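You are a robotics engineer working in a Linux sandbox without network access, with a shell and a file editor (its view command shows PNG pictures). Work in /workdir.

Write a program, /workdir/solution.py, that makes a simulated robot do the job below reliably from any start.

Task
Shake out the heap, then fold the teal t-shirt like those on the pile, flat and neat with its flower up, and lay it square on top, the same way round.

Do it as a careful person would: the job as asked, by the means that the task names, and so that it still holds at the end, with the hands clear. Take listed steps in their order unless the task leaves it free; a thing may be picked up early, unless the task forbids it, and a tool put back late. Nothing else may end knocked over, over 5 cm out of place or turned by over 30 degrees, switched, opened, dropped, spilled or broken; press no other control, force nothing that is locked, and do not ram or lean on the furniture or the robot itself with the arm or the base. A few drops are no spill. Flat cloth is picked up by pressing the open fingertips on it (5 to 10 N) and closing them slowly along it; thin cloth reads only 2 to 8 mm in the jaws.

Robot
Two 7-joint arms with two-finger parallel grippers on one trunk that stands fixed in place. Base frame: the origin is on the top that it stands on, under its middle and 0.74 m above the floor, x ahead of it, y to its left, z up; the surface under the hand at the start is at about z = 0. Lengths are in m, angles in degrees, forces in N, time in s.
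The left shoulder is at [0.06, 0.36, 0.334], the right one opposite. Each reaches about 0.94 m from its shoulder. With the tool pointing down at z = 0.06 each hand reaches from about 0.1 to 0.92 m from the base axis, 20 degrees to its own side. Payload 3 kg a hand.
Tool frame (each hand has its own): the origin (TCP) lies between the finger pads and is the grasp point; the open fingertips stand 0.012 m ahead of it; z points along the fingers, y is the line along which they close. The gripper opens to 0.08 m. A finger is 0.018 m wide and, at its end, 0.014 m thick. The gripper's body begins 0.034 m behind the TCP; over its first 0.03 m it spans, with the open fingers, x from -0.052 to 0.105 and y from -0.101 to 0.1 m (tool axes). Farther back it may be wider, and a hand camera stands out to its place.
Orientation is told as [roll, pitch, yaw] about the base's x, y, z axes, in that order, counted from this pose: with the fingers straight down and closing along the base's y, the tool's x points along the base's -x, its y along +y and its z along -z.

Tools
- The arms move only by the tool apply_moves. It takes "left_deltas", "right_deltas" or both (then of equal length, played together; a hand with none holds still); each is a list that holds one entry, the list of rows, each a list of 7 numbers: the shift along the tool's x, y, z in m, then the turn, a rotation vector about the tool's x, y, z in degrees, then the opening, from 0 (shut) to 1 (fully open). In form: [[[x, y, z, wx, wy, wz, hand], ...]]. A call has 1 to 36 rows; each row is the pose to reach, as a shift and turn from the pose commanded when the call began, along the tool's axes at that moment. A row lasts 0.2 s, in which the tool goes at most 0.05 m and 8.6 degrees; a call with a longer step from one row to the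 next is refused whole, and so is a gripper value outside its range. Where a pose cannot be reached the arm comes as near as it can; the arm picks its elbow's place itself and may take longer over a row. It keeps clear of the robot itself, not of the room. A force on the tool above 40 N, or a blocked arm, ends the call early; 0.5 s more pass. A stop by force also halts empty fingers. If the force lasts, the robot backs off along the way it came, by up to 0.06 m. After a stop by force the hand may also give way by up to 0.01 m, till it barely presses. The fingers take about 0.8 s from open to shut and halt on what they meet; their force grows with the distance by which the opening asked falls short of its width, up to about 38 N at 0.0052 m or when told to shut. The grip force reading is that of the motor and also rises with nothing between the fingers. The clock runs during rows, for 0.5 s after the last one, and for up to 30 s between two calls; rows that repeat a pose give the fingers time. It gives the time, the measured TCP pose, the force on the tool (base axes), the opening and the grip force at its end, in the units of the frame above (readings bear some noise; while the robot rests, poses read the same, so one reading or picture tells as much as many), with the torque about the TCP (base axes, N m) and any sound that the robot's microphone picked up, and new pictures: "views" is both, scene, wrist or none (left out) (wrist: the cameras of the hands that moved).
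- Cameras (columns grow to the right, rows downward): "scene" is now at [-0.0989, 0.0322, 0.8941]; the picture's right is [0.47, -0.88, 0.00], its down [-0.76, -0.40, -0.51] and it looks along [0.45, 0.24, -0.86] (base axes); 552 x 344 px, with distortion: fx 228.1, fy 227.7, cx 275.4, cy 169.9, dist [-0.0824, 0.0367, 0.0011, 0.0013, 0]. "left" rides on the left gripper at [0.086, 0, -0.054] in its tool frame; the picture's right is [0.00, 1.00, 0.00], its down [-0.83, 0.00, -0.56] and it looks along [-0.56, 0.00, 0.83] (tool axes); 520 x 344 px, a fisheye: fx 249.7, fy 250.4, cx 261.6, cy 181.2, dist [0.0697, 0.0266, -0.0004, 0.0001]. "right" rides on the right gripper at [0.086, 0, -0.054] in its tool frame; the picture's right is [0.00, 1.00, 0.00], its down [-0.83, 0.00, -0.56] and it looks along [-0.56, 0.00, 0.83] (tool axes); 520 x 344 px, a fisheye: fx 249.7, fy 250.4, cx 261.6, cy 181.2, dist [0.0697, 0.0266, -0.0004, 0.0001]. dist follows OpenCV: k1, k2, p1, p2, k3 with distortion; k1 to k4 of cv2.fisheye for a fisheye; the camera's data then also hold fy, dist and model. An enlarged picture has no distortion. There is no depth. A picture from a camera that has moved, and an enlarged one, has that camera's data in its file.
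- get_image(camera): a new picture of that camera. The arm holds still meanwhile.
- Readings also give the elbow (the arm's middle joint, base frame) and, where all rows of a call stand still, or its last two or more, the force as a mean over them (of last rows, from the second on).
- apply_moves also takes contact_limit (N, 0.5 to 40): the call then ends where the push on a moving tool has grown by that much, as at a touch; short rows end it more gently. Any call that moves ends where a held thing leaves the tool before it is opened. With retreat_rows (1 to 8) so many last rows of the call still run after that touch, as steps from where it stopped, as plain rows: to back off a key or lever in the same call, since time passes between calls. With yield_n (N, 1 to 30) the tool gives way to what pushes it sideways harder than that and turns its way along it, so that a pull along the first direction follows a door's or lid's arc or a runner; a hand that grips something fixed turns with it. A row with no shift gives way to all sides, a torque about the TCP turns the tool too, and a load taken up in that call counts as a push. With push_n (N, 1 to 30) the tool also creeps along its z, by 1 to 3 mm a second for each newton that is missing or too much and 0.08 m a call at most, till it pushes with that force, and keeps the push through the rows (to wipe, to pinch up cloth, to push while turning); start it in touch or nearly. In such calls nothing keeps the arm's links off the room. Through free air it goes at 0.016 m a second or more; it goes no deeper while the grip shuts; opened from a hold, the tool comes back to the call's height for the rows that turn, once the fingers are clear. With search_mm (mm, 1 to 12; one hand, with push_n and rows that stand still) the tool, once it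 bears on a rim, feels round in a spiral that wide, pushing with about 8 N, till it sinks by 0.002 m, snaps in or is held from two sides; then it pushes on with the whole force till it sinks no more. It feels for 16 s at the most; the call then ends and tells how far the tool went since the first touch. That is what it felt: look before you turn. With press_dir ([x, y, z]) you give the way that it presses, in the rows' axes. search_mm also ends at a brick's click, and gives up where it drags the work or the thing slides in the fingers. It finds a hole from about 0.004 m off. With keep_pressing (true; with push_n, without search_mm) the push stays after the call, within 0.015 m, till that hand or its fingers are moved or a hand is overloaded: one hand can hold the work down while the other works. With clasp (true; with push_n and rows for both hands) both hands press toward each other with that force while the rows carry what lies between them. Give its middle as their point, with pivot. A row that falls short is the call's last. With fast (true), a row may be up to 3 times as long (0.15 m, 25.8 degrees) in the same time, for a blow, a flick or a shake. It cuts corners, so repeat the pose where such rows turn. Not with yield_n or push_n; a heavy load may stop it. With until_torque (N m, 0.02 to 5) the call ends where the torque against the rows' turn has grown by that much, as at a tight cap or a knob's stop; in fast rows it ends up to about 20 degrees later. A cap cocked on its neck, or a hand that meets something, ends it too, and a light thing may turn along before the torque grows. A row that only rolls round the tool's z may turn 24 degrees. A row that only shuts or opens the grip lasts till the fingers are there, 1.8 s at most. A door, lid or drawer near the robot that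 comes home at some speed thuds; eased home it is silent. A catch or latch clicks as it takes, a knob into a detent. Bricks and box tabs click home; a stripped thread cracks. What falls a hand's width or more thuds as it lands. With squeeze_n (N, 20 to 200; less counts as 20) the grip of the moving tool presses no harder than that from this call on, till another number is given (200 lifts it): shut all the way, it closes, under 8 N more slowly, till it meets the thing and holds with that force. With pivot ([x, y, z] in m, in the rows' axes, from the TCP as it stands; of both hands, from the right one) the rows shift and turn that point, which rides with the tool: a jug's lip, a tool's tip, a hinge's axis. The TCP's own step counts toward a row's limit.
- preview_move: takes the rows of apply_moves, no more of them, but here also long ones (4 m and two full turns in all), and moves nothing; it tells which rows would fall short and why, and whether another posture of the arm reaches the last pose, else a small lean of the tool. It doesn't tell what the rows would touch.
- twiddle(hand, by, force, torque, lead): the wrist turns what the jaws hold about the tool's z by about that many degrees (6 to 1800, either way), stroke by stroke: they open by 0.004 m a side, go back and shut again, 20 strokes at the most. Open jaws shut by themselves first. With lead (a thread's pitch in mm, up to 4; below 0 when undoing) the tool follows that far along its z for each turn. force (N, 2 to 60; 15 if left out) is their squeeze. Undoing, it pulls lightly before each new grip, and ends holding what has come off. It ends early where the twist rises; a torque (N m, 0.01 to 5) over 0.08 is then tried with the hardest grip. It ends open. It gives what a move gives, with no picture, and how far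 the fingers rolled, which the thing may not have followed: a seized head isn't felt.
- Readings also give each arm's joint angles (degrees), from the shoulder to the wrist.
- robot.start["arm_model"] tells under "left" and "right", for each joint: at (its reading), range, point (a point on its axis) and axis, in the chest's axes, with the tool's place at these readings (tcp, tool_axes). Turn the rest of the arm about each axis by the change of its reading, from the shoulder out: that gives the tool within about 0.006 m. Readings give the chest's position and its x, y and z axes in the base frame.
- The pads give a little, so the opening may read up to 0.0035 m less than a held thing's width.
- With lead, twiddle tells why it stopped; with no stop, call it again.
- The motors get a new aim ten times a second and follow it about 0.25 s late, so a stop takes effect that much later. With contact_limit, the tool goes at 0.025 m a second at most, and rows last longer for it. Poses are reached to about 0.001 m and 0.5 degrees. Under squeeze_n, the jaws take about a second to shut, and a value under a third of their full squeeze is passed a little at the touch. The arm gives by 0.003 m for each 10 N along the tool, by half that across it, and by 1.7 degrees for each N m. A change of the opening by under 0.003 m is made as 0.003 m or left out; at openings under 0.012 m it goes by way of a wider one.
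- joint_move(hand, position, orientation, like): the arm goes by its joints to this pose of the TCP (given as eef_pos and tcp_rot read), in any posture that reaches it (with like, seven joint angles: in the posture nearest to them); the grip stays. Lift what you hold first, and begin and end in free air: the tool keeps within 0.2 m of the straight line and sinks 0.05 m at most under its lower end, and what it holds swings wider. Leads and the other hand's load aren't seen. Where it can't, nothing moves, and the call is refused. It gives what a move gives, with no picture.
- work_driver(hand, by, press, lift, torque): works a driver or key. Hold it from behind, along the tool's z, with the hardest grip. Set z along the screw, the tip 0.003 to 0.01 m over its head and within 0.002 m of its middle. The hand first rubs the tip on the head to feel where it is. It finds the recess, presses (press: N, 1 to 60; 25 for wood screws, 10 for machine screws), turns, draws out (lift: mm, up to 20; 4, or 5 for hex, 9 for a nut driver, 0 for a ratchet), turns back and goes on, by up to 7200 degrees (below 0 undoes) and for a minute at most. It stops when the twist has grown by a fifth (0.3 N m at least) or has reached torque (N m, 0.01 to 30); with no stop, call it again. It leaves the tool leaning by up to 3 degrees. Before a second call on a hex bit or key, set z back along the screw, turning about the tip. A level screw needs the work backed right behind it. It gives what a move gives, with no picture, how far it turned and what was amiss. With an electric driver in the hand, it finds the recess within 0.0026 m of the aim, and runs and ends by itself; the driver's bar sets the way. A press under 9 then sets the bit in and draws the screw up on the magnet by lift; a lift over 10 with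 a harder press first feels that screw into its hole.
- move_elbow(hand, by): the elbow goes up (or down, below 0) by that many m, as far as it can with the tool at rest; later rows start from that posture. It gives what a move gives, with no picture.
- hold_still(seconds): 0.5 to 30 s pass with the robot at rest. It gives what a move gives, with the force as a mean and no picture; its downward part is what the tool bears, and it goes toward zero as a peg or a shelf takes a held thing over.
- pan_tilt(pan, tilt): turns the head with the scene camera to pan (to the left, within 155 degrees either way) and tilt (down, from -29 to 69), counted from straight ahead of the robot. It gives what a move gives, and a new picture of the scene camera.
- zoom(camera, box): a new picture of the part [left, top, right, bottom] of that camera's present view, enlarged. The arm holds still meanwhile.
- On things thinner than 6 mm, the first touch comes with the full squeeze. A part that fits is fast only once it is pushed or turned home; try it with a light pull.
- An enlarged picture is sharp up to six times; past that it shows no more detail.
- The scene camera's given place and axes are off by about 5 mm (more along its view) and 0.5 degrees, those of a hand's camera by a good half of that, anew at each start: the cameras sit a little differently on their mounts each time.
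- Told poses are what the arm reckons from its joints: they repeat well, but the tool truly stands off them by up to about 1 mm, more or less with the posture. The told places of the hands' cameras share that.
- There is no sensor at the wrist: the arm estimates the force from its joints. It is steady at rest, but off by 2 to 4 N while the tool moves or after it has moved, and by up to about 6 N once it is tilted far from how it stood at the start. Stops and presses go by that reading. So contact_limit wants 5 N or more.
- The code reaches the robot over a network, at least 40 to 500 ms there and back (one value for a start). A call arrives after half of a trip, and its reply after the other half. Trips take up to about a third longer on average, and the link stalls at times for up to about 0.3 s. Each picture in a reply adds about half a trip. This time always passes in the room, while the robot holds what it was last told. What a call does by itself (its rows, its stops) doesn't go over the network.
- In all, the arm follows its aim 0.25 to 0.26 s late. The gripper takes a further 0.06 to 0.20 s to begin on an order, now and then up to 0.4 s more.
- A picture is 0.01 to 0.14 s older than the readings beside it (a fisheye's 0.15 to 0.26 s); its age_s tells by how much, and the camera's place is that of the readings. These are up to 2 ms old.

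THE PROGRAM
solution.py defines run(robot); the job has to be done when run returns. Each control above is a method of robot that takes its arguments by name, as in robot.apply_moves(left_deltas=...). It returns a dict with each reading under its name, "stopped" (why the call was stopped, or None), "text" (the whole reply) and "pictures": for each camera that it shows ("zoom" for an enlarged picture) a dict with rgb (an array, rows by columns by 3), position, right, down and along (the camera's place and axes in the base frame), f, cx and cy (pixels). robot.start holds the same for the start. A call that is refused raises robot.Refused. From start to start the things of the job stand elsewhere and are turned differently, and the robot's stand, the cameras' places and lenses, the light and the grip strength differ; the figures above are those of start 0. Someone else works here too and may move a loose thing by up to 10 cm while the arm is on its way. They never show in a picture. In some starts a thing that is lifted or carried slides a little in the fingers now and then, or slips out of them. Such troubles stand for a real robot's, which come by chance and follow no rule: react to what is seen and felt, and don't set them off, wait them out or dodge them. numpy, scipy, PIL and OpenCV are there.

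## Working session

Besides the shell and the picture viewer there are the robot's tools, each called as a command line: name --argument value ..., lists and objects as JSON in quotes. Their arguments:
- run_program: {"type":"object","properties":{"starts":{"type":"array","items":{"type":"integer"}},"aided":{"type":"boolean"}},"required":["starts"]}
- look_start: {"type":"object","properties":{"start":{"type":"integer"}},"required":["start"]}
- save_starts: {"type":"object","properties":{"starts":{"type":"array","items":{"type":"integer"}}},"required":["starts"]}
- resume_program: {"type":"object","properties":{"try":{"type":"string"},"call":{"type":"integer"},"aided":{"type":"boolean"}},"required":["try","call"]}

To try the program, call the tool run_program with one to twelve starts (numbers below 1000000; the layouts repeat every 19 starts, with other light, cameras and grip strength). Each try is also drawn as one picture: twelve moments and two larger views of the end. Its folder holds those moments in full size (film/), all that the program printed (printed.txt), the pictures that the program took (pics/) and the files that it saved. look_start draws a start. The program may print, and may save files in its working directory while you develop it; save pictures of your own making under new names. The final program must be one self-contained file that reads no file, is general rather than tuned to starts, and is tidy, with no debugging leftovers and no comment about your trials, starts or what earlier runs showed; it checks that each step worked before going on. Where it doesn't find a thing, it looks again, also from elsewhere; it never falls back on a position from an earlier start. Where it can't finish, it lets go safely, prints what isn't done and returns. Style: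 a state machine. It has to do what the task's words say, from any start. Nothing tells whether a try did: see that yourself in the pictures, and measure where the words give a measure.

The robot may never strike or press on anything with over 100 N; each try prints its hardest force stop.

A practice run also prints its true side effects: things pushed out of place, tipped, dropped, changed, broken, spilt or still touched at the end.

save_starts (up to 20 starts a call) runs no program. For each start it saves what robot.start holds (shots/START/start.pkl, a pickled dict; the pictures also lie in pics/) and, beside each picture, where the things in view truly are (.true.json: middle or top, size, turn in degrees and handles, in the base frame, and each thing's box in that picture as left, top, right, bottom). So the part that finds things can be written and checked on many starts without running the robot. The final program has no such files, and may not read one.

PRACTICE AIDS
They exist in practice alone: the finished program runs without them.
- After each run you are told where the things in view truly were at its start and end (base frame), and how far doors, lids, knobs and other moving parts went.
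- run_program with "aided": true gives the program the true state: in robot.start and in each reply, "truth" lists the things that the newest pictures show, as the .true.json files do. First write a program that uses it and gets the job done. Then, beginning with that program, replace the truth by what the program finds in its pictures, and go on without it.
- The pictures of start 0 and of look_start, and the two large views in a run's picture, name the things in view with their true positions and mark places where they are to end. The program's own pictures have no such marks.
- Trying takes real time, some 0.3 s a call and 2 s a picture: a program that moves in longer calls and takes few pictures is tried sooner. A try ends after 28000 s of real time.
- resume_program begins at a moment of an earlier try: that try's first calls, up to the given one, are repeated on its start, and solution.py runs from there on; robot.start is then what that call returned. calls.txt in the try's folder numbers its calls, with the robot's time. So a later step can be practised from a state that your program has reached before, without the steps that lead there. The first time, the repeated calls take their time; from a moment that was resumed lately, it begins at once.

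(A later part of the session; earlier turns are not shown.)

```bash
cd /workdir && wc -l src/*.py && cat src/p3.py
```

```text
  447 src/p1.py
  334 src/p2.py
  886 src/p3.py
 1667 total


# ---------------------------------------------------------------- ways for the cloth

def laying_curve(first, last, depth):
    """Places for a held edge that set the hanging cloth's low end down at first and draw it out toward last."""
    shares = ((0.0, 1.08), (0.02, 1.0), (0.125, 0.84), (0.45, 0.51), (0.775, 0.19), (1.0, 0.0))
    stretch = max(1.0, depth / np.linalg.norm(last - first))
    return [at(first + min(1.0, stretch * along) * (last - first), 0.025 + high * (depth - 0.025)) for along, high in shares]


def flap_arc(start, end, height):
    """Places for a held edge that turn a flap over from start to end, where it arrives at a height."""
    top = 0.35 * np.linalg.norm(end - start)
    return [at(start + (0.5 - 0.5 * math.cos(math.pi * s)) * (end - start),
               0.014 * (1 - s) + height * s + top * abs(math.sin(math.pi * s)) ** 0.8) for s in (0.15, 0.3, 0.5, 0.7, 0.85, 1.0)]


def drawbar(packet, held):
    """A packet follows its held point like a trailer: the step to that point from the one that does not slide sideways."""
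    lever = held - packet.point(0.45 * packet.length)
    return lever * (1 + (packet.length ** 2 + packet.width ** 2) / (12 * lever @ lever))


def trailing(bar, places):
    """A packet's spin at each of the places after the first that its held point passes, and the hardest steering."""
    way, spins, steering = angle_of(bar), [], 0.0
    for step in np.diff(places, axis=0):
        off = wrap(angle_of(step) - way)
        way += off - math.degrees(2 * math.atan(math.tan(math.radians(off) / 2) * math.exp(-math.hypot(*step) / math.hypot(*bar))))
        spins.append(way - angle_of(bar))
        steering = max(steering, abs(off))
    return spins, steering


def towing_track(packet, held, goal, posts, far):
    """The (place, spin) for the held point of a packet that draw it to the goal, and its room to posts (x, y, radius).

    The packet is to end up straight also if it follows more promptly, as it does with its front lifted.
    """
    to, wanted = goal.point(*packet.local(held)), wrap(angle_of(goal.along) - angle_of(packet.along))
    bar, distance = drawbar(packet, held), np.linalg.norm(to - held)
    s, tracks = 1 - np.linspace(1, 0, 13)[:, None] ** 1.2, []
    for first, last, lead, trail in itertools.product(range(-50, 51, 10), range(-30, 31, 5), (0.2, 0.45), (0.25, 0.45, 0.65)):
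        knots = [held, held + lead * distance * turned(unit(bar), first), to - trail * distance * turned(unit(bar), wanted + last), to]
        places = np.hstack([(1 - s) ** 3, 3 * s * (1 - s) ** 2, 3 * s * s * (1 - s), s ** 3]) @ knots
        (spins, steering), (prompt, _) = trailing(bar, places), trailing(0.6 * bar, places)
        error = max(abs(spins[-1] - wanted), abs(prompt[-1] - wanted))
        tracks.append((5 * error + 0.2 * steering + max(0.0, steering - 45), list(zip(places[1:], spins))))
    best = math.inf, None, 0.0
    for cost, track in sorted(tracks, key=lambda t: t[0]):
        if cost > best[0]:
            break
        frames = [packet.moved(held, *point) for point in track]
        room = min(min((f.outside(posts) - posts[:, 2]).min(), far - f.corners()[:, 0].max()) for f in frames)
        best = min(best, (cost + 1000 * max(0.0, 0.02 - room), track, room), key=lambda t: t[0])
    return best[1:]


# ---------------------------------------------------------------- the job

BODY_LENGTH = 0.44
SLEEVE_SPAN = 0.41
SLEEVE_DROP = 0.105
PACKET_HEIGHT = 0.021
ROUNDING = 0.014
EASY = 10.0
LEANS = [np.zeros(2)] + [size * heading(way) for size in (12, 24) for way in range(0, 360, 45)]
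ALL_YAWS = range(-150, 181, 30)


class Missed(Trouble):
    """A pinch came up empty; the shirt lies as it did."""


class Job:
    """The state machine: each state does one step, checks it and returns the next state."""

    def __init__(self, robot):
        self.rig = Rig(robot)
        self.room = self.rig.room
        self.middle = self.reach = self.laid_to = self.allowance = 0.0
        self.holder = None
        self.passes = self.spreads = self.nudges = self.stackings = self.misses = 0
        self.shirt = self.patch = self.chest = None
        self.packet = self.flower = self.ears = self.goal = None
        self.sides_left = []

    def run(self):
        state, troubles = self.survey, 0
        while state:
            try:
                state, self.misses = state(), 0
            except (Trouble, ValueError, IndexError, cv2.error) as trouble:
                print(f"{state.__name__}: {trouble}")
                troubles += 1
                if troubles > 20 or self.stackings > 3:
                    return self.give_up()
                self.misses += 1
                if not isinstance(trouble, Missed) or self.misses > 2:
                    state = self.recover
        print("The shirt lies folded on the pile.")

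    # ------------------------------------------------------------ ways and looks

    def home(self, hand):
        return np.array([0.42, 0.34 + 0.3 * self.middle if hand == "left" else self.middle - 0.36, 0.36]), down()

    @staticmethod
    def backed_off(place, axes):
        return place - 0.07 * axes[:, 2], axes

    def lean(self, hand, place):
        """How the wrist has to lean at a place: out near the shoulder, and back near the far edge."""
        out = place[:2] - self.rig.arms[hand].shoulder
        lean = unit(out) * np.interp(np.linalg.norm(out), [0.15, 0.2, 0.27, 0.34, 0.72, 0.86], [42, 33, 18, 0, 0, -22])
        return lean - np.interp(self.room.far - place[0], [0.05, 0.21], [32, 0]) * AHEAD[:2]

    def best(self, offers, purpose):
        ways = self.rig.choose(offers)
        if ways is None and self.rig.raise_elbows(offers):
            ways = self.rig.choose(offers)
        if ways is None:
            raise Trouble(f"there is no room to {purpose}")
        return ways

    def ways_home(self, hand):
        """Offers of ways to the home pose: first clear of the spot, then straight or as the joints would go."""
        arm, (place, axes), home = self.rig.arms[hand], self.rig.pose[hand], self.home(hand)
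        rise = 0.05 * UP * (place[2] < 0.13)
        out = at(unit(place[:2] - arm.shoulder), 0.0)
        shares = np.array([0.25, 0.5, 0.75])
        offers = []
        for shift, righted in itertools.product((
                0 * UP, 0.1 * UP, -0.1 * AHEAD, 0.12 * UP - 0.08 * AHEAD, 0.08 * (UP + out), 0.25 * UP, 0.12 * SIDE[hand] * ACROSS,
                0.12 * (SIDE[hand] * ACROSS - AHEAD), 0.15 * (UP + out)), (0.0, 0.7)[:1 + (-0.97 < axes[2, 2] < -0.6)]):
            clear = place + rise + shift, blend(axes, down(yaw_of(axes)), righted)
            joints = arm.solve(self.rig.joints(hand)[None], clear[0][None], clear[1][None], 20)[0][0]
            swing = arm.tool_at(np.outer(1 - shares, joints) + np.outer(shares, arm.upright(*home)))
            straight = [(clear[0] + s * (home[0] - clear[0]), blend(clear[1], home[1], s)) for s in shares]
            mixed = [(p, r) for (p, _), (_, r) in zip(straight, swing)]
            offers += [(cost + 100 * np.linalg.norm(shift), [clear, *way, (*home, 1.0)])
                       for cost, way in ((0, straight), (3, mixed), (6, swing))]
        return offers

    def park(self, hands=HANDS):
        """Brings the hands home: together along easy ways if there are such, else one by one and by their joints."""
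        rig = self.rig
        away = [h for h in hands if np.linalg.norm(rig.place(h) - self.home(h)[0]) > 0.01]
        together = away and rig.choose({h: self.ways_home(h) for h in away}, EASY)
        if together:
            rig.move(together, speed=0.4)
        for hand in sorted(away, key=lambda h: not rig.clear_swing(h, rig.arms[h].upright(*self.home(h)))):
            for points in (1, 2, 3, 5):
                if rig.swing(hand, *self.home(hand)):
                    break
                offers = [(cost, way[:points]) for cost, way in self.ways_home(hand)]
                rig.move(self.best({hand: offers}, "bring a hand home"), speed=0.4)
        if shut := [h for h in away if rig.grip[h] < 1.0]:
            rig.set_jaws(shut, JAW)

    def overhead(self, spot, height, yaws=(90, -90), aside=0.0):
        """A hand camera's picture of a spot from above, and one from so far aside; that hand then goes home."""
        rig = self.rig
        for hand in sorted(HANDS, key=lambda h: abs(np.linalg.norm(spot[:2] - rig.arms[h].shoulder) - 0.45) + 0.04 * SIDE[h]):
            offers = []
            for yaw, tilt, step in itertools.product(yaws, (22, 10, 34, 46, -2), {aside, -aside}):
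                axes = down(yaw, tilt)
                sight = axes @ turn(ACROSS, -22)[:, 2]
                place = spot + sight * height / sight[2] - axes @ HAND_CAMERA
                stands = [(place, axes, 1.0), (place + step * axes[:, 1],)][:1 + bool(aside)]
                offers.append((abs(tilt - 22) + 0.02 * abs(yaw + 45 * SIDE[hand]), stands + [self.home(hand)]))
            if way := rig.choose({hand: offers}):
                views = []
                for stand in way[hand][:-1]:
                    rig.move({hand: [stand]}, speed=0.4, rest=1)
                    views.append(rig.picture(hand))
                self.park([hand])
                return views
        raise Trouble("there is no room to look from above")

    def look_at_shirt(self, spot, height=0.52, yaws=(90, -90), z=0.006):
        """The shirt as it lies on the free top, about a spot."""
        for rise in (0.0, 0.05, 0.1):
            found = patches(self.overhead(at(spot, 0.0), height + rise, yaws)[0], z, self.room.bounds(), self.room.pile)
            if found and found[0].whole:
                return found[0]
            if found:
                box = found[0].box_along(AHEAD[:2])
                spot, yaws = box.middle(), (0, 20, -20) if box.width > box.length + 0.1 else yaws
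        raise Trouble("the shirt is not to be seen")

    def seen(self, spot):
        """The newest picture's patch of the shirt if nothing has been done to it since, or else a new one."""
        patch, self.patch = self.patch or self.look_at_shirt(spot), None
        return patch

    # ------------------------------------------------------------ pinching and laying

    def pinch_offer(self, cost, spot, axes, onward, floor=0.0):
        """An offer of a way down to a pinch, on by some places or poses, and back off."""
        low = at(spot, floor + tip_height(axes)), axes
        way = [self.backed_off(*low), low] + [point if isinstance(point, tuple) else (point, axes) for point in onward]
        return cost, way + [self.backed_off(*way[-1])]

    @staticmethod
    def attitudes(yaws, tilts=(0, 10, -10, 20, -20, 30, 40)):
        """(cost, axes) for each (cost, yaw), tilted as need be."""
        return [(cost + 0.5 * abs(tilt), down(yaw, tilt)) for (cost, yaw), tilt in itertools.product(yaws, tilts)]

    @staticmethod
    def yaws_across(direction, skews=(0, 12, -12, 24, -24)):
        """(cost, yaw) for jaws that close along a direction, either way round."""
        return [(abs(skew), wrap(angle_of(direction) + flip + skew)) for flip in (90, -90) for skew in skews]

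    def scoops(self, out, roll):
        """(cost, axes) for jaws that close over an edge that faces the way out, with the outer finger lower."""
        return [(cost, turn(at(left_of(out), 0.0), roll) @ axes)
                for cost, axes in self.attitudes(self.yaws_across(out, [0]), (0, 15, -15, 30, 45))]

    def pinch(self, ways, opening, inward=None, thickness=0.008):
        """Presses the open fingertips on the cloth at each way's second point and closes them slowly along it.

        At an edge the hand follows the closing jaws by the step inward, so that the outer finger scoops the edge up.
        """
        rig, share = self.rig, opening / JAW
        starts = {h: (p + thickness * r[:, 2] / r[2, 2], r) for h, (_, (p, r), *_) in ways.items()}
        rig.move({h: [(*way[0], share)] for h, way in ways.items()}, speed=0.4)
        bias = max(-rig.axes(h)[:, 2] @ rig.now[h + "_contact_force"] for h in ways)
        rig.move({h: [start] for h, start in starts.items()}, speed=0.2)
        paths = {}
        for hand, (place, axes) in starts.items():
            shift = 0.001 * axes[:, 0]
            if inward is not None:
                shift = np.linalg.norm(inward) * at(unit(axes[:2, 1] * (axes[:2, 1] @ inward)), 0.0)
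            closing = [(place + shift * min(1, k / 4) + 0.0003 * (k % 2) * axes[:, 0], axes, max(0.0, share * (1 - k / 4)))
                       for k in range(1, 7)]
            paths[hand] = [(place, axes, share)] * (6 + round(500 * (thickness - 0.005))) + closing
        try:
            rig.play(paths, push_n=float(7 + np.clip(bias, 0, 3)))
            if not all(rig.holds(h) for h in ways):
                raise Trouble("the jaws are empty")
        except Trouble as trouble:
            self.let_go(list(ways))
            raise Missed(f"a pinch failed: {trouble}") from trouble

    def let_go(self, hands, opening=0.028, sweeps=None):
        """Opens the jaws, brushes the freed edge on with the hands that have a step in sweeps, and draws them back."""
        rig = self.rig
        rig.set_jaws(hands, opening)
        offers = {h: [] for h in hands}
        for hand, retreat in itertools.product(hands, (0.0, 0.03, 0.06)):
            (place, held), step = rig.pose[hand], (sweeps or {}).get(hand, np.zeros(2))
            for share, pitch in itertools.product((1.0, 0.75, 0.5, 0.0), (0, 10, 20, 30)) if step.any() else [(1.0, 0)]:
                axes = turn(ACROSS, -pitch) @ held
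                end = place + at(share * step, tip_height(axes, opening) - tip_height(held, opening))
                offers[hand].append((120 * (1 - share) + 150 * retreat + 0.3 * pitch,
                                     [(end, axes), self.backed_off(end - retreat * AHEAD, axes)]))
        if ways := rig.choose(offers):
            if sweeps:
                rig.move({h: way[:1] for h, way in ways.items()}, speed=0.1)
            rig.move({h: way[1:] for h, way in ways.items()}, speed=0.2)
        self.park(hands)

    def laying(self, apart, depth, first, last, lift=(), spin=0.0):
        """The hands' ways to hang the cloth over first and to lay it out to last.

        They go there by the places in lift and turn by spin; apart is the step from the right hand to the left.
        """
        self.rig.raise_elbows(HANDS, 25)
        for stretch in (1.0, 0.8, 0.6):
            offers = {h: [] for h in HANDS}
            for hand, twist, extra in itertools.product(HANDS, (0, 25, -25, 50, -50, 80, -80), LEANS):
                aside, held = SIDE[hand] * apart / 2, self.rig.axes(hand)
                way = [(p, leaning(yaw_of(held) + spin + twist, self.lean(hand, p) + extra))
                       for p in laying_curve(last + stretch * (first - last) + aside, last + aside, depth)]
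< truncated lines 282-643 >
...+ 0.5 * inset, 0.0, 0.013, 0.025))
        for hand, (u, within, short, height) in zip(hands, stations):
            edge = side * patch.sides(shirt, u)[side > 0] - within - 0.012 * self.misses
            spot = shirt.point(u, side * (edge - 0.005))
            arc = flap_arc(spot + 0.012 * inward, shirt.point(u, side * (2 * self.crease(u) - edge + short)), height)
            for lean, (cost, axes) in itertools.product(leans, self.attitudes(self.yaws_across(inward), (0, 10, -10, 20, -20))):
                last = leaning(0.0, lean * unit(self.rig.arms[hand].shoulder - arc[-1][:2])) @ TOOL_DOWN @ axes
                poses = [(p + 0.0003 * lean * k / 5 * UP, blend(axes, last, k / 5)) for k, p in enumerate(arc)]
                offers[hand].append(self.pinch_offer(cost + 0.5 * lean, spot, axes, poses))
        return offers

    def take_up_slack(self, hand, side):
        """Draws the held flap on if the hand's camera shows its crease well outside its line."""
        rig, inward = self.rig, at(-side * left_of(self.shirt.along), 0.0)
        stations = self.shirt.local(rig.place(hand))[0] + np.array([0.0, 0.01, 0.02])
        for patch in patches(rig.picture(hand), 0.008, self.room.bounds(), self.room.pile)[:1]:
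            excess = np.median(self.excess(patch, side, stations))
            way = {hand: [(rig.place(hand) + min(0.05, 2 * (excess - 0.016)) * inward,)]}
            if excess > 0.028 and rig.safe(way):
                rig.move(way, speed=0.1)

    def fold_side(self):
        """Folds one side in, by its hem corner and its sleeve; the second side makes up for the first one's error."""
        shirt, side = self.shirt, self.sides_left[0]
        patch = self.seen(shirt.middle())
        inward = -side * left_of(shirt.along)
        order = HANDS if inward[1] > 0 else HANDS[::-1]
        for inset, leans, hands in itertools.product((0.0, 0.025, 0.05), ((0,), (0, 15, 30)), (order, order[::-1])):
            if ways := self.rig.choose(self.side_offers(patch, side, hands, leans, inset)):
                break
        else:
            raise Trouble("there is no room to fold the side")
        self.pinch(ways, 0.035, 0.012 * inward)
        self.rig.move({h: way[2:-1] for h, way in ways.items()}, speed=0.15)
        self.take_up_slack(hands[0], side)
        self.let_go(HANDS, sweeps={hands[1]: 0.015 * inward})
        patch = self.patch = self.look_at_shirt(shirt.middle())
        stations = np.linspace(0.03, shirt.length - 0.05, 12)
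        errors = self.excess(patch, side, stations)
        if np.abs(errors).max() > 0.035:
            raise Trouble("a side fold is not straight")
        self.sides_left.pop(0)
        if self.sides_left:
            self.allowance = np.clip(-0.7 * errors[7:].mean(), -0.012, 0.012)
            return self.fold_side
        widths = np.array([np.ptp(patch.sides(shirt, u)) for u in stations[6:]]) - self.room.pile.width
        if widths.min() < -0.034 or widths.max() > 0.024:
            raise Trouble("the sides are not folded to the pile's width")
        return self.fold_half

    def fold_half(self):
        """Lifts the shirt by its shoulders, which draws the hem away from the wall, and lays them over the hem."""
        rig, shirt = self.rig, self.shirt
        patch = self.seen(shirt.middle())
        onward, top = -shirt.along, shirt.local(patch.edge)[0].max()
        right, left = patch.sides(shirt, top - 0.05)
        across = (left + right) / 2
        back = Frame(shirt.point(top, across), onward)
        edge = np.column_stack(back.local(patch.edge))
        spots = {h: edge[np.argmax(edge @ [-1, 1.5 * SIDE[h]])] + [0.012, -0.011 * SIDE[h]] for h in HANDS}
        hem = Frame(shirt.point(patch.end(shirt, across) + 0.125, np.mean(patch.sides(shirt, 0.17))), shirt.along)
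        overhang = np.clip(2 * self.room.pile.length + 0.024 - top + patch.end(shirt, across), 0.02, 0.038)
        over = ((-0.15, 0.195), (-0.1, 0.155), (-0.05, 0.1), (-0.015, 0.052), (0.0, 0.036), (0.055, 0.038))
        offers = {h: [] for h in HANDS}
        for hand, skew, pitch in itertools.product(HANDS, (0, 15, 30, 45, 60), (-20, -10, 0, 15, 30)):
            u, v = spots[hand]
            places = [at(back.point(u + s, v), z) for s, z in ((0.02, 0.12), (0.035, 0.255))]
            places += [at(hem.point(u + 0.018 - overhang - s, -v), z) for s, z in over]
            for cost, axes in self.scoops(turned(shirt.along, -skew * SIDE[hand]), 5):
                poses = [(p, turn(ACROSS, -np.interp(k, [1, 5, 6, 7], [0, pitch, pitch, pitch + 20])) @ axes) for k, p in enumerate(places)]
                offers[hand].append(self.pinch_offer(2 * cost + 0.3 * abs(skew - 15) + 0.4 * pitch, back.point(u, v), axes, poses, 0.003))
        ways = self.best(offers, "fold the collar over")
        self.pinch(ways, 0.046, 0.014 * onward, 0.01)
        rig.move({h: way[2:4] for h, way in ways.items()}, speed=0.15, rest=2, views="wrist")
        ends = [p.end(hem, v) for h in HANDS for p in patches(rig.now["pictures"][h], 0.005, self.room.bounds(), self.room.pile)[:1]
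                for v in (-0.02, 0.0, 0.02)]
        ends = [u for u in ends if abs(u) < 0.06]
        shift = at(np.median(ends or [0.0]) * hem.along, 0.0)
        rig.move({h: [(p + shift, r) for p, r in way[4:-2]] for h, way in ways.items()}, speed=0.15)
        self.let_go(HANDS, sweeps=dict.fromkeys(HANDS, 0.055 * onward))
        self.packet, self.goal = Frame(hem.point(0.2) + shift[:2], onward, 0.22), None
        return self.check_packet

    def check_packet(self):
        """Checks that the packet has its flower up and is as square and as large as those on the pile."""
        pile, spot, self.packet = self.room.pile, self.packet.middle(), None
        patch = self.look_at_shirt(spot, 0.38, ALL_YAWS, PACKET_HEIGHT)
        packet, flowers = as_folded(patch), patch.flowers()
        if not (packet and flowers):
            raise Trouble("the packet is not square")
        if max(abs(packet.length - pile.length - 0.002), abs(packet.width - pile.width - 0.004)) > 0.018:
            raise Trouble("the packet is not of the pile's size")
        middle, spin, roundness = flowers[0]
        u, v = packet.local(middle)
        if roundness < 0.89 or abs(v) > 0.016 or abs(packet.length - u - self.chest + 0.008) > 0.022:
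            raise Trouble("the top of the packet does not lie smooth and straight")
        sides = np.array([patch.sides(packet, u) for u in np.arange(0.02, packet.length - 0.035, 0.01)])
        if ((sides - np.median(sides, 0)) * [-1, 1]).max() > 0.012:
            raise Trouble("something sticks out of the packet")
        if not self.measure_pile(pile.middle()):
            raise Trouble("the pile is not to be seen")
        pile, edge = self.room.pile, np.column_stack(packet.local(patch.edge))
        self.packet, self.nudges = packet, 0
        self.flower = (u, v), spin - angle_of(packet.along)
        self.ears = {side: edge[np.argmax(edge @ [-1, side])] for side in (1, -1)}
        self.goal = Frame(pile.point((pile.length - packet.length) / 2 + 0.005), pile.along, packet.length, packet.width)
        return self.tow

    # ------------------------------------------------------------ states: stacking

    def ear(self, packet, side):
        """The point that the jaws come to hold at the left (1) or right (-1) corner of the fold, and the way in there."""
        return packet.point(*self.ears[side] + [0.02, -0.011 * side]), turned(packet.along, -45 * side)

    def misfits(self, packet):
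        """How far the corners of the packet are from their places, along and across the pile."""
        return np.abs(np.subtract(self.goal.local(packet.corners()), self.goal.local(self.goal.corners())))

    def drawing_way(self, packet, ear, track):
        """A hand and its way to pinch a packet by an ear and to draw it along a track; None if there is no room.

        On the way the ear is held high, so that the packet comes onto the pile without pushing it along.
        """
        room, top, (held, bite) = self.room, self.room.pile_top, self.ear(packet, ear)
        floor = top - 0.004 if room.pile.outside(held) < 0.005 else 0.0
        heights = [min(np.interp(np.linalg.norm(p - track[-1][0]), [0.0, 0.075], [top + 0.03, top + 0.105]),
                       np.interp(room.pile.outside(p), [0.0, 0.035, 0.14], [top + 0.105, top + 0.08, 0.03]),
                       floor + 0.028 + 0.6 * np.linalg.norm(p - held)) for p, _ in track]
        for hand in sorted(HANDS, key=lambda h: np.linalg.norm(track[-1][0] - self.rig.arms[h].shoulder)):
            offers = []
            for skew, share, twist in itertools.product((0, 20, -20, 40, -40), (0.0, 0.5, 1.0), (0, 25, -25)):
                spot = packet.point(*self.ears[ear]) + 0.011 * bite + 0.006 * turned(bite, skew)
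                for cost, axes in self.scoops(-turned(bite, skew), 8):
                    onward = [at(held, floor + 0.028)] + [
                        (at(place, z), leaning(0.0, share * self.lean(hand, place)) @ TOOL_DOWN @ turn(UP, spin + twist * k / len(track)) @ axes)
                        for k, ((place, spin), z) in enumerate(zip(track, heights))]
                    offers.append(self.pinch_offer(cost + 0.3 * abs(skew) + 0.8 * abs(twist) + 10 * share, spot, axes, onward, floor + 0.004))
            for clearance in (0.022, 0.01, 0.0):
                room.pile_top = top + clearance
                ways = self.rig.choose({hand: offers})
                room.pile_top = top
                if ways:
                    return hand, ways[hand]
        return None

    def draw(self, ear, track):
        """Draws the packet along a track by an ear; tells whether there was room for that."""
        rig, packet, (held, bite) = self.rig, self.packet, self.ear(self.packet, ear)
        hand, way = self.drawing_way(packet, ear, track) or (None, None)
        if hand is None:
            return False
        self.pinch({hand: way}, 0.045, 0.018 * bite, 0.016)
        try:
            rig.move({hand: way[2:-1]}, speed=0.15)
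        finally:
            place, spin = min([(held, 0.0)] + track, key=lambda point: np.linalg.norm(point[0] - rig.place(hand)[:2]))
            self.packet = packet.moved(held, place, spin)
        self.let_go([hand], 0.04)
        return True

    def tow(self):
        """Draws the packet onto the pile by the corner of its fold that points there.

        It stops short if the other corner can be reached there: a short pull on that sets the packet square.
        """
        packet, goal = self.packet, self.goal
        side = int(np.sign(packet.local(goal.middle())[1]))
        posts = np.array([at(arm.shoulder, FOOT) for arm in self.rig.arms.values()] + [MAST[0, [0, 1, 3]]])
        last = unit(drawbar(goal, self.ear(goal, -side)[0]))
        held = self.ear(goal, side)[0]
        for short, spin in ((0.04, 0), (0.055, 0), (0.07, 0), (0.09, 0), (0.125, 0), (0.025, 0), (0.0, 9), (0.0, 0)):
            stage = goal.moved(held, held - short * last, side * spin)
            track, room = towing_track(packet, self.ear(packet, side)[0], stage, posts, self.room.far)
            if room < -0.005 or short and not any(self.drawing_way(stage, *pull) for pull in self.pulls(stage)):
                continue
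            if self.draw(side, track):
                return self.check_stack
        raise Trouble("there is no room to bring the packet to the pile")

    def check_stack(self):
        """Finds the packet on the pile by its flower, and checks that it lies square with nothing sticking out."""
        packet, top, (place, petal) = self.packet, self.room.pile_top, self.flower
        self.packet, expected = None, packet.point(*place)
        pic = self.overhead(at(expected, top), 0.38, ALL_YAWS)[0]
        stack = min(patches(pic, top + 0.01, self.room.bounds()), key=lambda p: np.linalg.norm(p.centre - expected))
        flowers = [f for f in Patch(pic, stack.outline, top + PACKET_HEIGHT).flowers() if np.linalg.norm(f[0] - expected) < 0.06]
        if not flowers:
            raise Trouble("the flower does not show")
        middle, spin, roundness = min(flowers, key=lambda f: np.linalg.norm(f[0] - expected))
        packet = packet.moved(expected, middle + 0.005 * packet.along, (spin - petal - angle_of(packet.along) + 36) % 72 - 36)
        if self.nudges < 3 and self.misfits(packet).max() > 0.019 and self.pulls(packet):
            self.packet = packet
            return self.nudge
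        if self.misfits(packet).max() > 0.021 or self.goal.outside(stack.edge).max() > 0.03 or roundness < 0.83:
            self.stackings += 1
            raise Trouble("the packet does not lie smooth and square on the pile")
        return None

    def pulls(self, packet):
        """The (ear, track) of straight pulls that would bring the packet clearly nearer to its place, the best first."""
        found = []
        for ear in self.ears:
            held, options = self.ear(packet, ear)[0], []
            bar = drawbar(packet, held)
            for steering, length in itertools.product(range(-50, 51, 10), np.arange(0.01, 0.2, 0.005)):
                places = held + np.linspace(0, length, 5)[:, None] * turned(unit(bar), steering)
                track = list(zip(places[1:], trailing(bar, places)[0]))
                options.append((np.linalg.norm(self.misfits(packet.moved(held, *track[-1]))), ear, track))
            found.append(min(options, key=lambda option: option[0]))
        return [pull[1:] for pull in sorted(found) if pull[0] < 0.75 * np.linalg.norm(self.misfits(packet))]

    def nudge(self):
        """Pulls the packet the rest of its way."""
        self.nudges += 1
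        if not any(self.draw(*pull) for pull in self.pulls(self.packet)):
            self.nudges = 3
        return self.check_stack

    # ------------------------------------------------------------ states: trouble

    def recover(self):
        """Goes on with the packet if there is one, else from one hand's hold of the shirt or from wherever that lies."""
        rig = self.rig
        self.patch = None
        holding = [h for h in HANDS if rig.holds(h) and not self.packet][:1]
        free = [h for h in HANDS if h not in holding]
        rig.set_jaws(free, 0.03)
        self.park(free)
        if self.room.pile is None:
            return self.survey
        if holding:
            self.holder = holding[0]
            return self.hang
        if self.packet:
            return self.check_stack if self.goal and self.room.pile.outside(self.packet.corners()).min() < 0.02 else self.check_packet
        self.measure_pile(self.room.pile.middle())
        return self.grab

    def give_up(self):
        try:
            self.rig.set_jaws(HANDS, JAW)
            self.park()
        except Trouble as trouble:
            print(f"The hands could not be drawn back: {trouble}")
        print("Not done: the shirt does not lie folded on the pile.")


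def run(robot):
    Job(robot).run()
```

```bash
cd /workdir && cat src/p1.py
```

```text
"""Shakes out a heaped t-shirt, folds it like those on the pile and lays it on top of them.

The heap is lifted and passed from hand to hand by its lowest tip until it hangs by two corners.
It is then spread by those, by its sleeves and by its hem, so that it lies flat and face down with
its collar toward the robot. Both sides are folded in, the collar end is folded over the hem, and
the packet is drawn onto the pile by a corner. Lengths are in m, angles in degrees.
"""

import itertools
import math
from dataclasses import dataclass

import cv2
import numpy as np
from scipy.spatial.distance import cdist
from scipy.spatial.transform import Rotation

HANDS = ("left", "right")
SIDE = {"left": 1.0, "right": -1.0}
OTHER = {"left": "right", "right": "left"}
AHEAD, ACROSS, UP = np.eye(3)
TOOL_DOWN = np.diag([-1.0, 1.0, -1.0])
JAW = 0.08
FINGERTIP = 0.012
HAND_CAMERA = np.array([0.086, 0.0, -0.054])


class Trouble(Exception):
    """A step did not work out."""


# ---------------------------------------------------------------- geometry

def unit(v):
    v = np.asarray(v, float)
    return v / (np.linalg.norm(v) + 1e-12)


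def heading(deg):
    return np.array([math.cos(math.radians(deg)), math.sin(math.radians(deg))])


def angle_of(v):
    return math.degrees(math.atan2(v[1], v[0]))


def wrap(deg):
    return (deg + 180.0) % 360.0 - 180.0


def left_of(v):
    return np.array([-v[1], v[0]])


def at(xy, z):
    return np.array([xy[0], xy[1], z], float)


def turn(axis, deg):
    return Rotation.from_rotvec(unit(axis) * math.radians(deg)).as_matrix()


def turned(v, deg):
    return v * math.cos(math.radians(deg)) + left_of(v) * math.sin(math.radians(deg))


def blend(a, b, share):
    return a @ Rotation.from_rotvec(share * Rotation.from_matrix(a.T @ b).as_rotvec()).as_matrix()


def down(yaw=0.0, tilt=0.0):
    """Fingers down, closing across the heading yaw; a tilt points them toward the camera's side."""
    return turn(UP, yaw) @ TOOL_DOWN @ turn(ACROSS, tilt)


def leaning(yaw, lean):
    """Fingers down, the wrist leaning over by the level vector lean."""
    return turn(at(left_of(lean), 0.0), np.linalg.norm(lean)) @ down(yaw)


def level(azimuth, rise):
    """Fingers about level and side by side, the camera on top."""
    z = at(heading(azimuth) * math.cos(math.radians(rise)), math.sin(math.radians(rise)))
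    y = unit(np.cross(z, UP))
    return np.column_stack([np.cross(y, z), y, z])


def yaw_of(axes):
    return wrap(angle_of(axes[:, 1]) - 90.0)


def tip_height(axes, opening=0.0):
    """How high the grasp point stands when the fingertips touch."""
    return -FINGERTIP * axes[2, 2] + 0.009 * abs(axes[2, 0]) + (0.01 + opening / 2) * abs(axes[2, 1])


@dataclass
class Frame:
    """A place and a direction on the table, with a length along it and a width across."""

    origin: np.ndarray
    along: np.ndarray
    length: float = 0.0
    width: float = 0.0

    def point(self, u, v=0.0):
        return self.origin + u * self.along + v * left_of(self.along)

    def middle(self):
        return self.point(self.length / 2)

    def moved(self, pivot, to, spin):
        """The rectangle once its point pivot has gone to a place and it has turned about that."""
        return Frame(to + turned(self.origin - pivot, spin), turned(self.along, spin), self.length, self.width)

    def local(self, points):
        d = np.asarray(points)[..., :2] - self.origin
        return d @ self.along, d @ left_of(self.along)

    def corners(self, margin=0.0):
        half = self.width / 2 + margin
        ends = -margin, self.length + margin
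        return np.array([self.point(ends[i], s * half) for i, s in ((0, 1), (0, -1), (1, -1), (1, 1))])

    def outside(self, points):
        """How far the points lie outside the rectangle."""
        u, v = self.local(points)
        return np.hypot(np.maximum(np.abs(u - self.length / 2) - self.length / 2, 0),
                        np.maximum(np.abs(v) - self.width / 2, 0))


# ---------------------------------------------------------------- cameras

def project(pic, points):
    d = np.asarray(points, float) - pic["position"]
    x, y, z = d @ pic["right"], d @ pic["down"], d @ pic["along"]
    k = pic.get("dist")
    if pic.get("model") == "fisheye":
        r = np.hypot(x, y) + 1e-12
        a = np.arctan2(r, z)
        a2 = np.minimum(a * a, 3.0)
        s = a * (1 + a2 * (k[0] + a2 * (k[1] + a2 * (k[2] + a2 * k[3])))) / r
        u, v = x * s, y * s
    else:
        z = np.maximum(z, 1e-3)
        u, v = x / z, y / z
        if k is not None:
            r2 = np.minimum(u * u + v * v, 2.5)
            s = 1 + r2 * (k[0] + r2 * (k[1] + r2 * k[4]))
            u, v = (u * s + 2 * k[2] * u * v + k[3] * (r2 + 2 * u * u),
                    v * s + k[2] * (r2 + 2 * v * v) + 2 * k[3] * u * v)
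    return np.stack([pic["f"] * u + pic["cx"], pic.get("fy", pic["f"]) * v + pic["cy"]], -1)


def rays(pic, pixels):
    pixels = np.asarray(pixels, float).reshape(-1, 1, 2)
    lens = np.array([[pic["f"], 0, pic["cx"]], [0, pic.get("fy", pic["f"]), pic["cy"]], [0, 0, 1.0]])
    k = None if pic.get("dist") is None else np.asarray(pic["dist"], float)
    undo = cv2.fisheye.undistortPoints if pic.get("model") == "fisheye" else cv2.undistortPoints
    n = undo(pixels, lens, k).reshape(-1, 2)
    d = n[:, :1] * pic["right"] + n[:, 1:] * pic["down"] + pic["along"]
    return d / np.linalg.norm(d, axis=1, keepdims=True)


def on_plane(pic, pixels, point, normal=UP):
    d = rays(pic, pixels)
    return pic["position"] + d * (((point - pic["position"]) @ normal) / (d @ normal))[:, None]


def crossing(origins, directions):
    """The point nearest to some rays, and by how much the worst of them misses it."""
    across = [np.eye(3) - np.outer(d, d) for d in directions]
    p = np.linalg.solve(sum(across) + 1e-9 * np.eye(3), sum(a @ o for a, o in zip(across, origins)))
    return p, max(np.linalg.norm(a @ (p - o)) for a, o in zip(across, origins))


def sample(image, pixels):
    u, v = np.rint(pixels[..., 0]).astype(int), np.rint(pixels[..., 1]).astype(int)
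    inside = (u >= 0) & (v >= 0) & (u < image.shape[1]) & (v < image.shape[0])
    return np.where(inside, image[v.clip(0, image.shape[0] - 1), u.clip(0, image.shape[1] - 1)], 0)


def disc(radius):
    return cv2.getStructuringElement(cv2.MORPH_ELLIPSE, (2 * radius + 1,) * 2)


def teal(rgb):
    r, g, b = cv2.split(cv2.GaussianBlur(rgb.astype(np.float32), (0, 0), 0.8))
    cyan = np.minimum(g, b)
    mask = (r < 0.72 * g - 2) & (r < 0.78 * b - 2) & (b < 1.5 * g) & (g < 1.5 * b)
    mask |= (cyan > 240) & (r < cyan - 30)
    return cv2.morphologyEx(mask.astype(np.uint8), cv2.MORPH_OPEN, np.ones((2, 2), np.uint8))


def outlines(mask):
    mask = cv2.morphologyEx(mask, cv2.MORPH_CLOSE, disc(2))
    found, _ = cv2.findContours(mask, cv2.RETR_EXTERNAL, cv2.CHAIN_APPROX_NONE)
    return sorted((c[:, 0] for c in found), key=lambda c: -cv2.contourArea(c))


def filled(outline, shape):
    return cv2.fillPoly(np.zeros(shape[:2], np.uint8), [outline], 1)


def printed(pic, outline):
    """The pixels inside an outline that are much redder than the cloth: the flower."""
    inside = cv2.erode(filled(outline, pic["rgb"].shape), disc(3)) > 0
    red, green = (pic["rgb"][..., i].astype(np.float32) for i in (0, 1))
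    if not inside.any():
        return np.zeros((0, 2))
    bright = red > max(1.7 * np.median(red[inside]), 0.6 * np.median(green[inside]))
    return np.argwhere(inside & bright & (red > 0.75 * green))[:, ::-1].astype(float)


# ---------------------------------------------------------------- the table and what lies on it

def table_edges(views):
    """The far and the left edge of the top, each None if unseen: the lines where its warm colour ends."""
    xs, ys = np.arange(0.2, 1.2, 0.005), np.arange(-0.35, 1.2, 0.005)
    grid = np.stack(np.meshgrid(xs, ys, [0.0], indexing="ij"), -1)[:, :, 0]
    middle = np.ix_(xs < 0.55, ys < 0.3)
    drops = np.zeros((2, len(xs), len(ys)))
    for pic in views:
        colour = np.log(cv2.GaussianBlur(pic["rgb"].astype(np.float32), (0, 0), 0.8) + 4)
        pixels = project(pic, grid)
        seen = sample(np.ones(colour.shape[:2]), pixels) > 0
        warmth = sample(colour[..., 0] + colour[..., 1] - 2 * colour[..., 2], pixels)
        if seen[middle].mean() < 0.3:
            continue
        wood = np.median(warmth[middle][seen[middle]])
        for axis in (0, 1):
            before, after = (np.mean([np.roll(warmth, s * k, axis) for k in (1, 2, 3, 4)], 0) for s in (1, -1))
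            valid = np.roll(seen, 4, axis) & np.roll(seen, -4, axis) & (before > wood - 0.25)
            drops[axis] = np.maximum(drops[axis], np.clip(before - after - 0.1, 0, 0.2) * valid)

    def strongest(drop, places):
        score = np.convolve(drop, [1, 2, 3, 2, 1], "same") * (places > 0.45) * (places < 1.15)
        return float(places[np.argmax(score)]) if score.max() > 0.18 else None

    far = strongest(drops[0][:, ys < 0.35].mean(1), xs)
    return far, far and strongest(drops[1][xs < far].mean(0), ys)


class Patch:
    """A piece of teal cloth that lies at about the height z, as one picture shows it."""

    def __init__(self, pic, outline, z):
        self.pic, self.outline, self.z = pic, outline, z
        self.edge = on_plane(pic, outline, z * UP)[:, :2]
        moments = cv2.moments(self.edge.astype(np.float32))
        self.area = moments["m00"]
        self.centre = np.array([moments["m10"], moments["m01"]]) / max(self.area, 1e-9)
        self.mask = filled(outline, pic["rgb"].shape)
        self.whole = bool((outline > 1).all() and (outline < np.array(self.mask.shape[::-1]) - 2).all())
        self.flower_pixels = printed(pic, outline)
        self.flower_area = self.area * len(self.flower_pixels) / self.mask.sum()

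    def flower(self):
        """The middle of the flower, if all of it shows."""
        if self.flower_area < 0.0008:
            return None
        return on_plane(self.pic, self.flower_pixels, self.z * UP)[:, :2].mean(0)

    def flowers(self):
        """For each flower that shows whole: its middle, the heading of one of its five petals, and how round it is."""
        points = on_plane(self.pic, self.flower_pixels, self.z * UP)[:, :2] if len(self.flower_pixels) else []
        found, share = [], self.flower_area / max(len(points), 1)
        while len(points) * share > 0.0006:
            middle = points[np.argmax((cdist(points[::5], points) < 0.045).sum(1)) * 5]
            for _ in range(4):
                near = np.linalg.norm(points - middle, axis=1) < 0.055
                middle = points[near].mean(0)
            offsets = (points[near] - middle) @ [1, 1j]
            petals = np.sum(np.abs(offsets) ** 3 * np.exp(5j * np.angle(offsets))) / np.sum(np.abs(offsets) ** 3)
            spin = np.angle(petals, deg=True) / 5
            sizes = np.bincount(np.rint((np.angle(offsets, deg=True) - spin) / 72).astype(int) % 5, minlength=5)
            if near.sum() * share > 0.0006 and abs(petals) > 0.15 and sizes.min() > 0.55 * sizes.max():
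                found.append((middle, spin, math.sqrt(np.divide(*np.linalg.eigvalsh(np.cov(points[near].T))))))
            points = points[~near]
        return found

    def covers(self, points):
        points = np.asarray(points)
        return sample(self.mask, project(self.pic, np.insert(points, 2, self.z, axis=-1))) > 0

    def inward(self, point, reach=0.05):
        """The direction from a point of the edge into the cloth."""
        grid = np.mgrid[-1:1.01:0.1, -1:1.01:0.1].reshape(2, -1).T * reach
        grid = grid[np.hypot(*grid.T) <= reach]
        inside = grid[self.covers(point + grid)]
        return unit(inside.mean(0) if len(inside) else self.centre - point)

    def thickest(self):
        """The point that lies farthest from the edge."""
        depth = cv2.distanceTransform(self.mask, cv2.DIST_L2, 3)
        return on_plane(self.pic, np.unravel_index(np.argmax(depth), depth.shape)[::-1], self.z * UP)[0, :2]

    def box(self, toward):
        """The smallest rectangle round the cloth, along the side nearest to the direction toward."""
        angle = cv2.minAreaRect(self.edge.astype(np.float32))[2]
        return self.box_along(max((heading(angle + k) for k in (0, 90, 180, 270)), key=lambda d: d @ toward))

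    def box_along(self, along):
        u, v = self.edge @ along, self.edge @ left_of(along)
        return Frame(u.min() * along + (v.min() + v.max()) / 2 * left_of(along), along, np.ptp(u), np.ptp(v))

    def sides(self, frame, u):
        """Where the cloth ends on the right and on the left at u along the frame."""
        us, vs = frame.local(self.edge)
        near = vs[np.abs(us - u) < 0.005]
        return (near.min(), near.max()) if len(near) else (0.0, 0.0)

    def end(self, frame, v):
        """Where the cloth begins along the frame at v across it."""
        us, vs = frame.local(self.edge)
        near = us[np.abs(vs - v) < 0.005]
        return near.min() if len(near) else np.nan

    def seam(self, frame):
        """How plainly a dark seam runs along the edge where the frame begins."""
        vs, us = np.arange(-0.1, 0.101, 0.02), np.arange(0.002, 0.027, 0.002)
        ends = np.polyfit(vs, [self.end(frame, v) for v in vs], 4)
        vs = np.arange(-0.1, 0.1, 0.004)
        points = frame.point((np.polyval(ends, vs)[:, None] + us)[..., None], vs[:, None, None])
        pixels = project(self.pic, np.insert(points, 2, self.z, axis=-1)).astype(np.float32)
        green = cv2.remap(self.pic["rgb"][..., 1].astype(np.float32), pixels[..., 0], pixels[..., 1], cv2.INTER_LINEAR)
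        cuts = np.log(green + 4).reshape(5, -1, len(us)).mean(1)
        return np.median((np.minimum(cuts[:, :-4], cuts[:, 4:]) - cuts[:, 2:-2]).max(1))


def patches(pic, z, bounds, skip=None):
    """The pieces of teal cloth within the bounds, the largest first; skip is a rectangle to leave out."""
    mask = teal(pic["rgb"])
    where = np.argwhere(mask)
    if len(where):
        place = on_plane(pic, where[:, ::-1], z * UP)
        wrong = (bounds.outside(place) > 0) | ((place - pic["position"]) @ pic["along"] < 0)
        if skip is not None:
            wrong |= skip.outside(place) < 0.02
        mask[tuple(where[wrong].T)] = 0
    found = [Patch(pic, c, z) for c in outlines(mask)[:5] if cv2.contourArea(c) > 20]
    return sorted((p for p in found if p.area > 0.001), key=lambda p: -p.area)


def flower_height(patch, pic, bounds):
    """How high a patch's flower lies, by a second picture from one side; 0 if that does not show it."""
    for other in patches(pic, patch.z, bounds):
        if other.flowers() and np.linalg.norm(other.flower() - patch.flower()) < 0.05:
            origins = [p.pic["position"] for p in (patch, other)]
            point, miss = crossing(origins, [unit(at(p.flower(), p.z) - o) for p, o in zip((patch, other), origins)])
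            if miss < 0.004:
                return point[2]
    return 0.0


def as_folded(patch):
    """The frame of a folded shirt from its fold to its collar, if the patch is one with its flower up."""
    flower = patch.flower()
    if flower is None or not patch.whole:
        return None
    box = patch.box(AHEAD[:2])
    box = patch.box(box.middle() - flower)
    square = patch.area > 0.84 * box.length * box.width
    sized = 0.17 < box.length < 0.28 and 0.13 < box.width < 0.24
    if not (square and sized and abs(box.local(flower)[1]) < 0.025):
        return None
    us, vs = np.linspace(0.02, box.length - 0.04, 12), np.linspace(-0.05, 0.05, 6)
    sides = np.polyfit(us, [np.mean(patch.sides(box, u)) for u in us], 1)[0]
    fold = np.polyfit(vs, [patch.end(box, v) for v in vs], 1)[0]
    return patch.box_along(unit(box.along + (0.7 * sides - 0.3 * fold) * left_of(box.along)))


def as_body(patch, toward, reach):
    """The frame of a shirt from the middle of its hem, if it lies open for so far that way from the hem."""
    frame = Frame(patch.centre, unit(toward))
    steps = np.arange(0.05, reach, 0.01)
    slope = offset = 0.0
    for _ in range(4):
        frame = Frame(frame.point(0, offset), unit(frame.along + np.clip(slope, -0.3, 0.3) * left_of(frame.along)))
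        hem = np.array([patch.end(frame, v) for v in np.arange(-0.1, 0.101, 0.02)])
        if np.isnan(hem).any():
            return None
        frame.origin = frame.point(np.median(hem))
        sides = np.array([patch.sides(frame, u) for u in steps])
        slope, offset = np.polyfit(steps, sides.mean(1), 1)
    widths = sides[:, 1] - sides[:, 0]
    frame.width, frame.length = np.median(widths), frame.local(patch.edge)[0].max()
    straight = np.abs(hem - np.polyval(np.polyfit(range(len(hem)), hem, 1), range(len(hem)))).max() < 0.015
    even = 0.25 < widths.min() and widths.max() < 0.36 and np.ptp(widths) < 0.06
    return frame if straight and even and np.ptp(hem) < 0.06 else None


def open_hem(patch):
    """The frame of a shirt from its hem, whichever way that lies, if it lies open."""
    frames = [frame for way in range(0, 360, 30) if (frame := as_body(patch, heading(way), 0.16))]
    frame = max(frames, key=patch.seam, default=None)
    return frame if frame and patch.seam(frame) > 0.028 else None


# ---------------------------------------------------------------- hanging cloth

def hanging_outline(pic, grip):
    """The outline of the teal patch that lies most along the plumb line under the grip."""
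    plumb = project(pic, grip - np.linspace(0.03, 0.4, 38)[:, None] * UP)
    best, most = None, 0
    for c in outlines(teal(pic["rgb"]))[:4]:
        if cv2.contourArea(c) > 400:
            score = sample(cv2.dilate(filled(c, pic["rgb"].shape), disc(12)), plumb).sum()
            if score > most:
                best, most = c, score
    return best


def low_tips(pic, outline, grip):
    """Rays to the downward tips of a hanging outline, the lowest first."""
    z = on_plane(pic, outline, grip, unit((grip - pic["position"]) * [1, 1, 0]))[:, 2]
    around = np.min([np.roll(z, k) for k in range(-18, 19)], axis=0)
    tips = [i for i in np.argsort(z) if z[i] <= around[i] and z[i] < z.min() + 0.06]
    return [rays(pic, outline[(np.abs(outline - outline[i]).max(1) < 12) & (z < z[i] + 0.002)].mean(0))[0]
            for i in tips[:4]]


def lowest_tip(scene, a, b, grip):
    """The middle of the cloth just over the lowest tip that hangs from the grip, from two hand views."""
    edges = [hanging_outline(p, grip) for p in (scene, a, b)]
    if any(e is None for e in edges):
        return None
    masks = [filled(e, p["rgb"].shape) for e, p in zip(edges, (scene, a, b))]
    loose = cv2.dilate(masks[0], disc(10))
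    found = []
    for i, ray_a in enumerate(low_tips(a, edges[1], grip)):
        for j, ray_b in enumerate(low_tips(b, edges[2], grip)):
            p, gap = crossing([a["position"], b["position"]], [ray_a, ray_b])
            off = np.linalg.norm((p - grip)[:2])
            unseen = 1 - sample(loose, project(scene, p))
            if gap < 0.012 and off < 0.16:
                found.append((p[2] + 4 * gap + 0.004 * (i + j) + max(0, off - 0.1) + 0.03 * unseen, p))
    if not found:
        return None
    tip = middle = min(found, key=lambda f: f[0])[1]
    grid = np.mgrid[-0.03:0.0301:0.002, -0.03:0.0301:0.002].reshape(2, -1).T
    grid = grid[np.hypot(*grid.T) < 0.03]
    for rise in (0.008, 0.015, 0.022):
        cut = np.column_stack([middle[:2] + grid * (0.4 + 25 * rise), np.full(len(grid), tip[2] + rise)])
        inside = (sample(masks[1], project(a, cut)) > 0) & (sample(masks[2], project(b, cut)) > 0)
        middle = cut[inside].mean(0) if inside.any() else at(middle, tip[2] + rise)
    return middle
```

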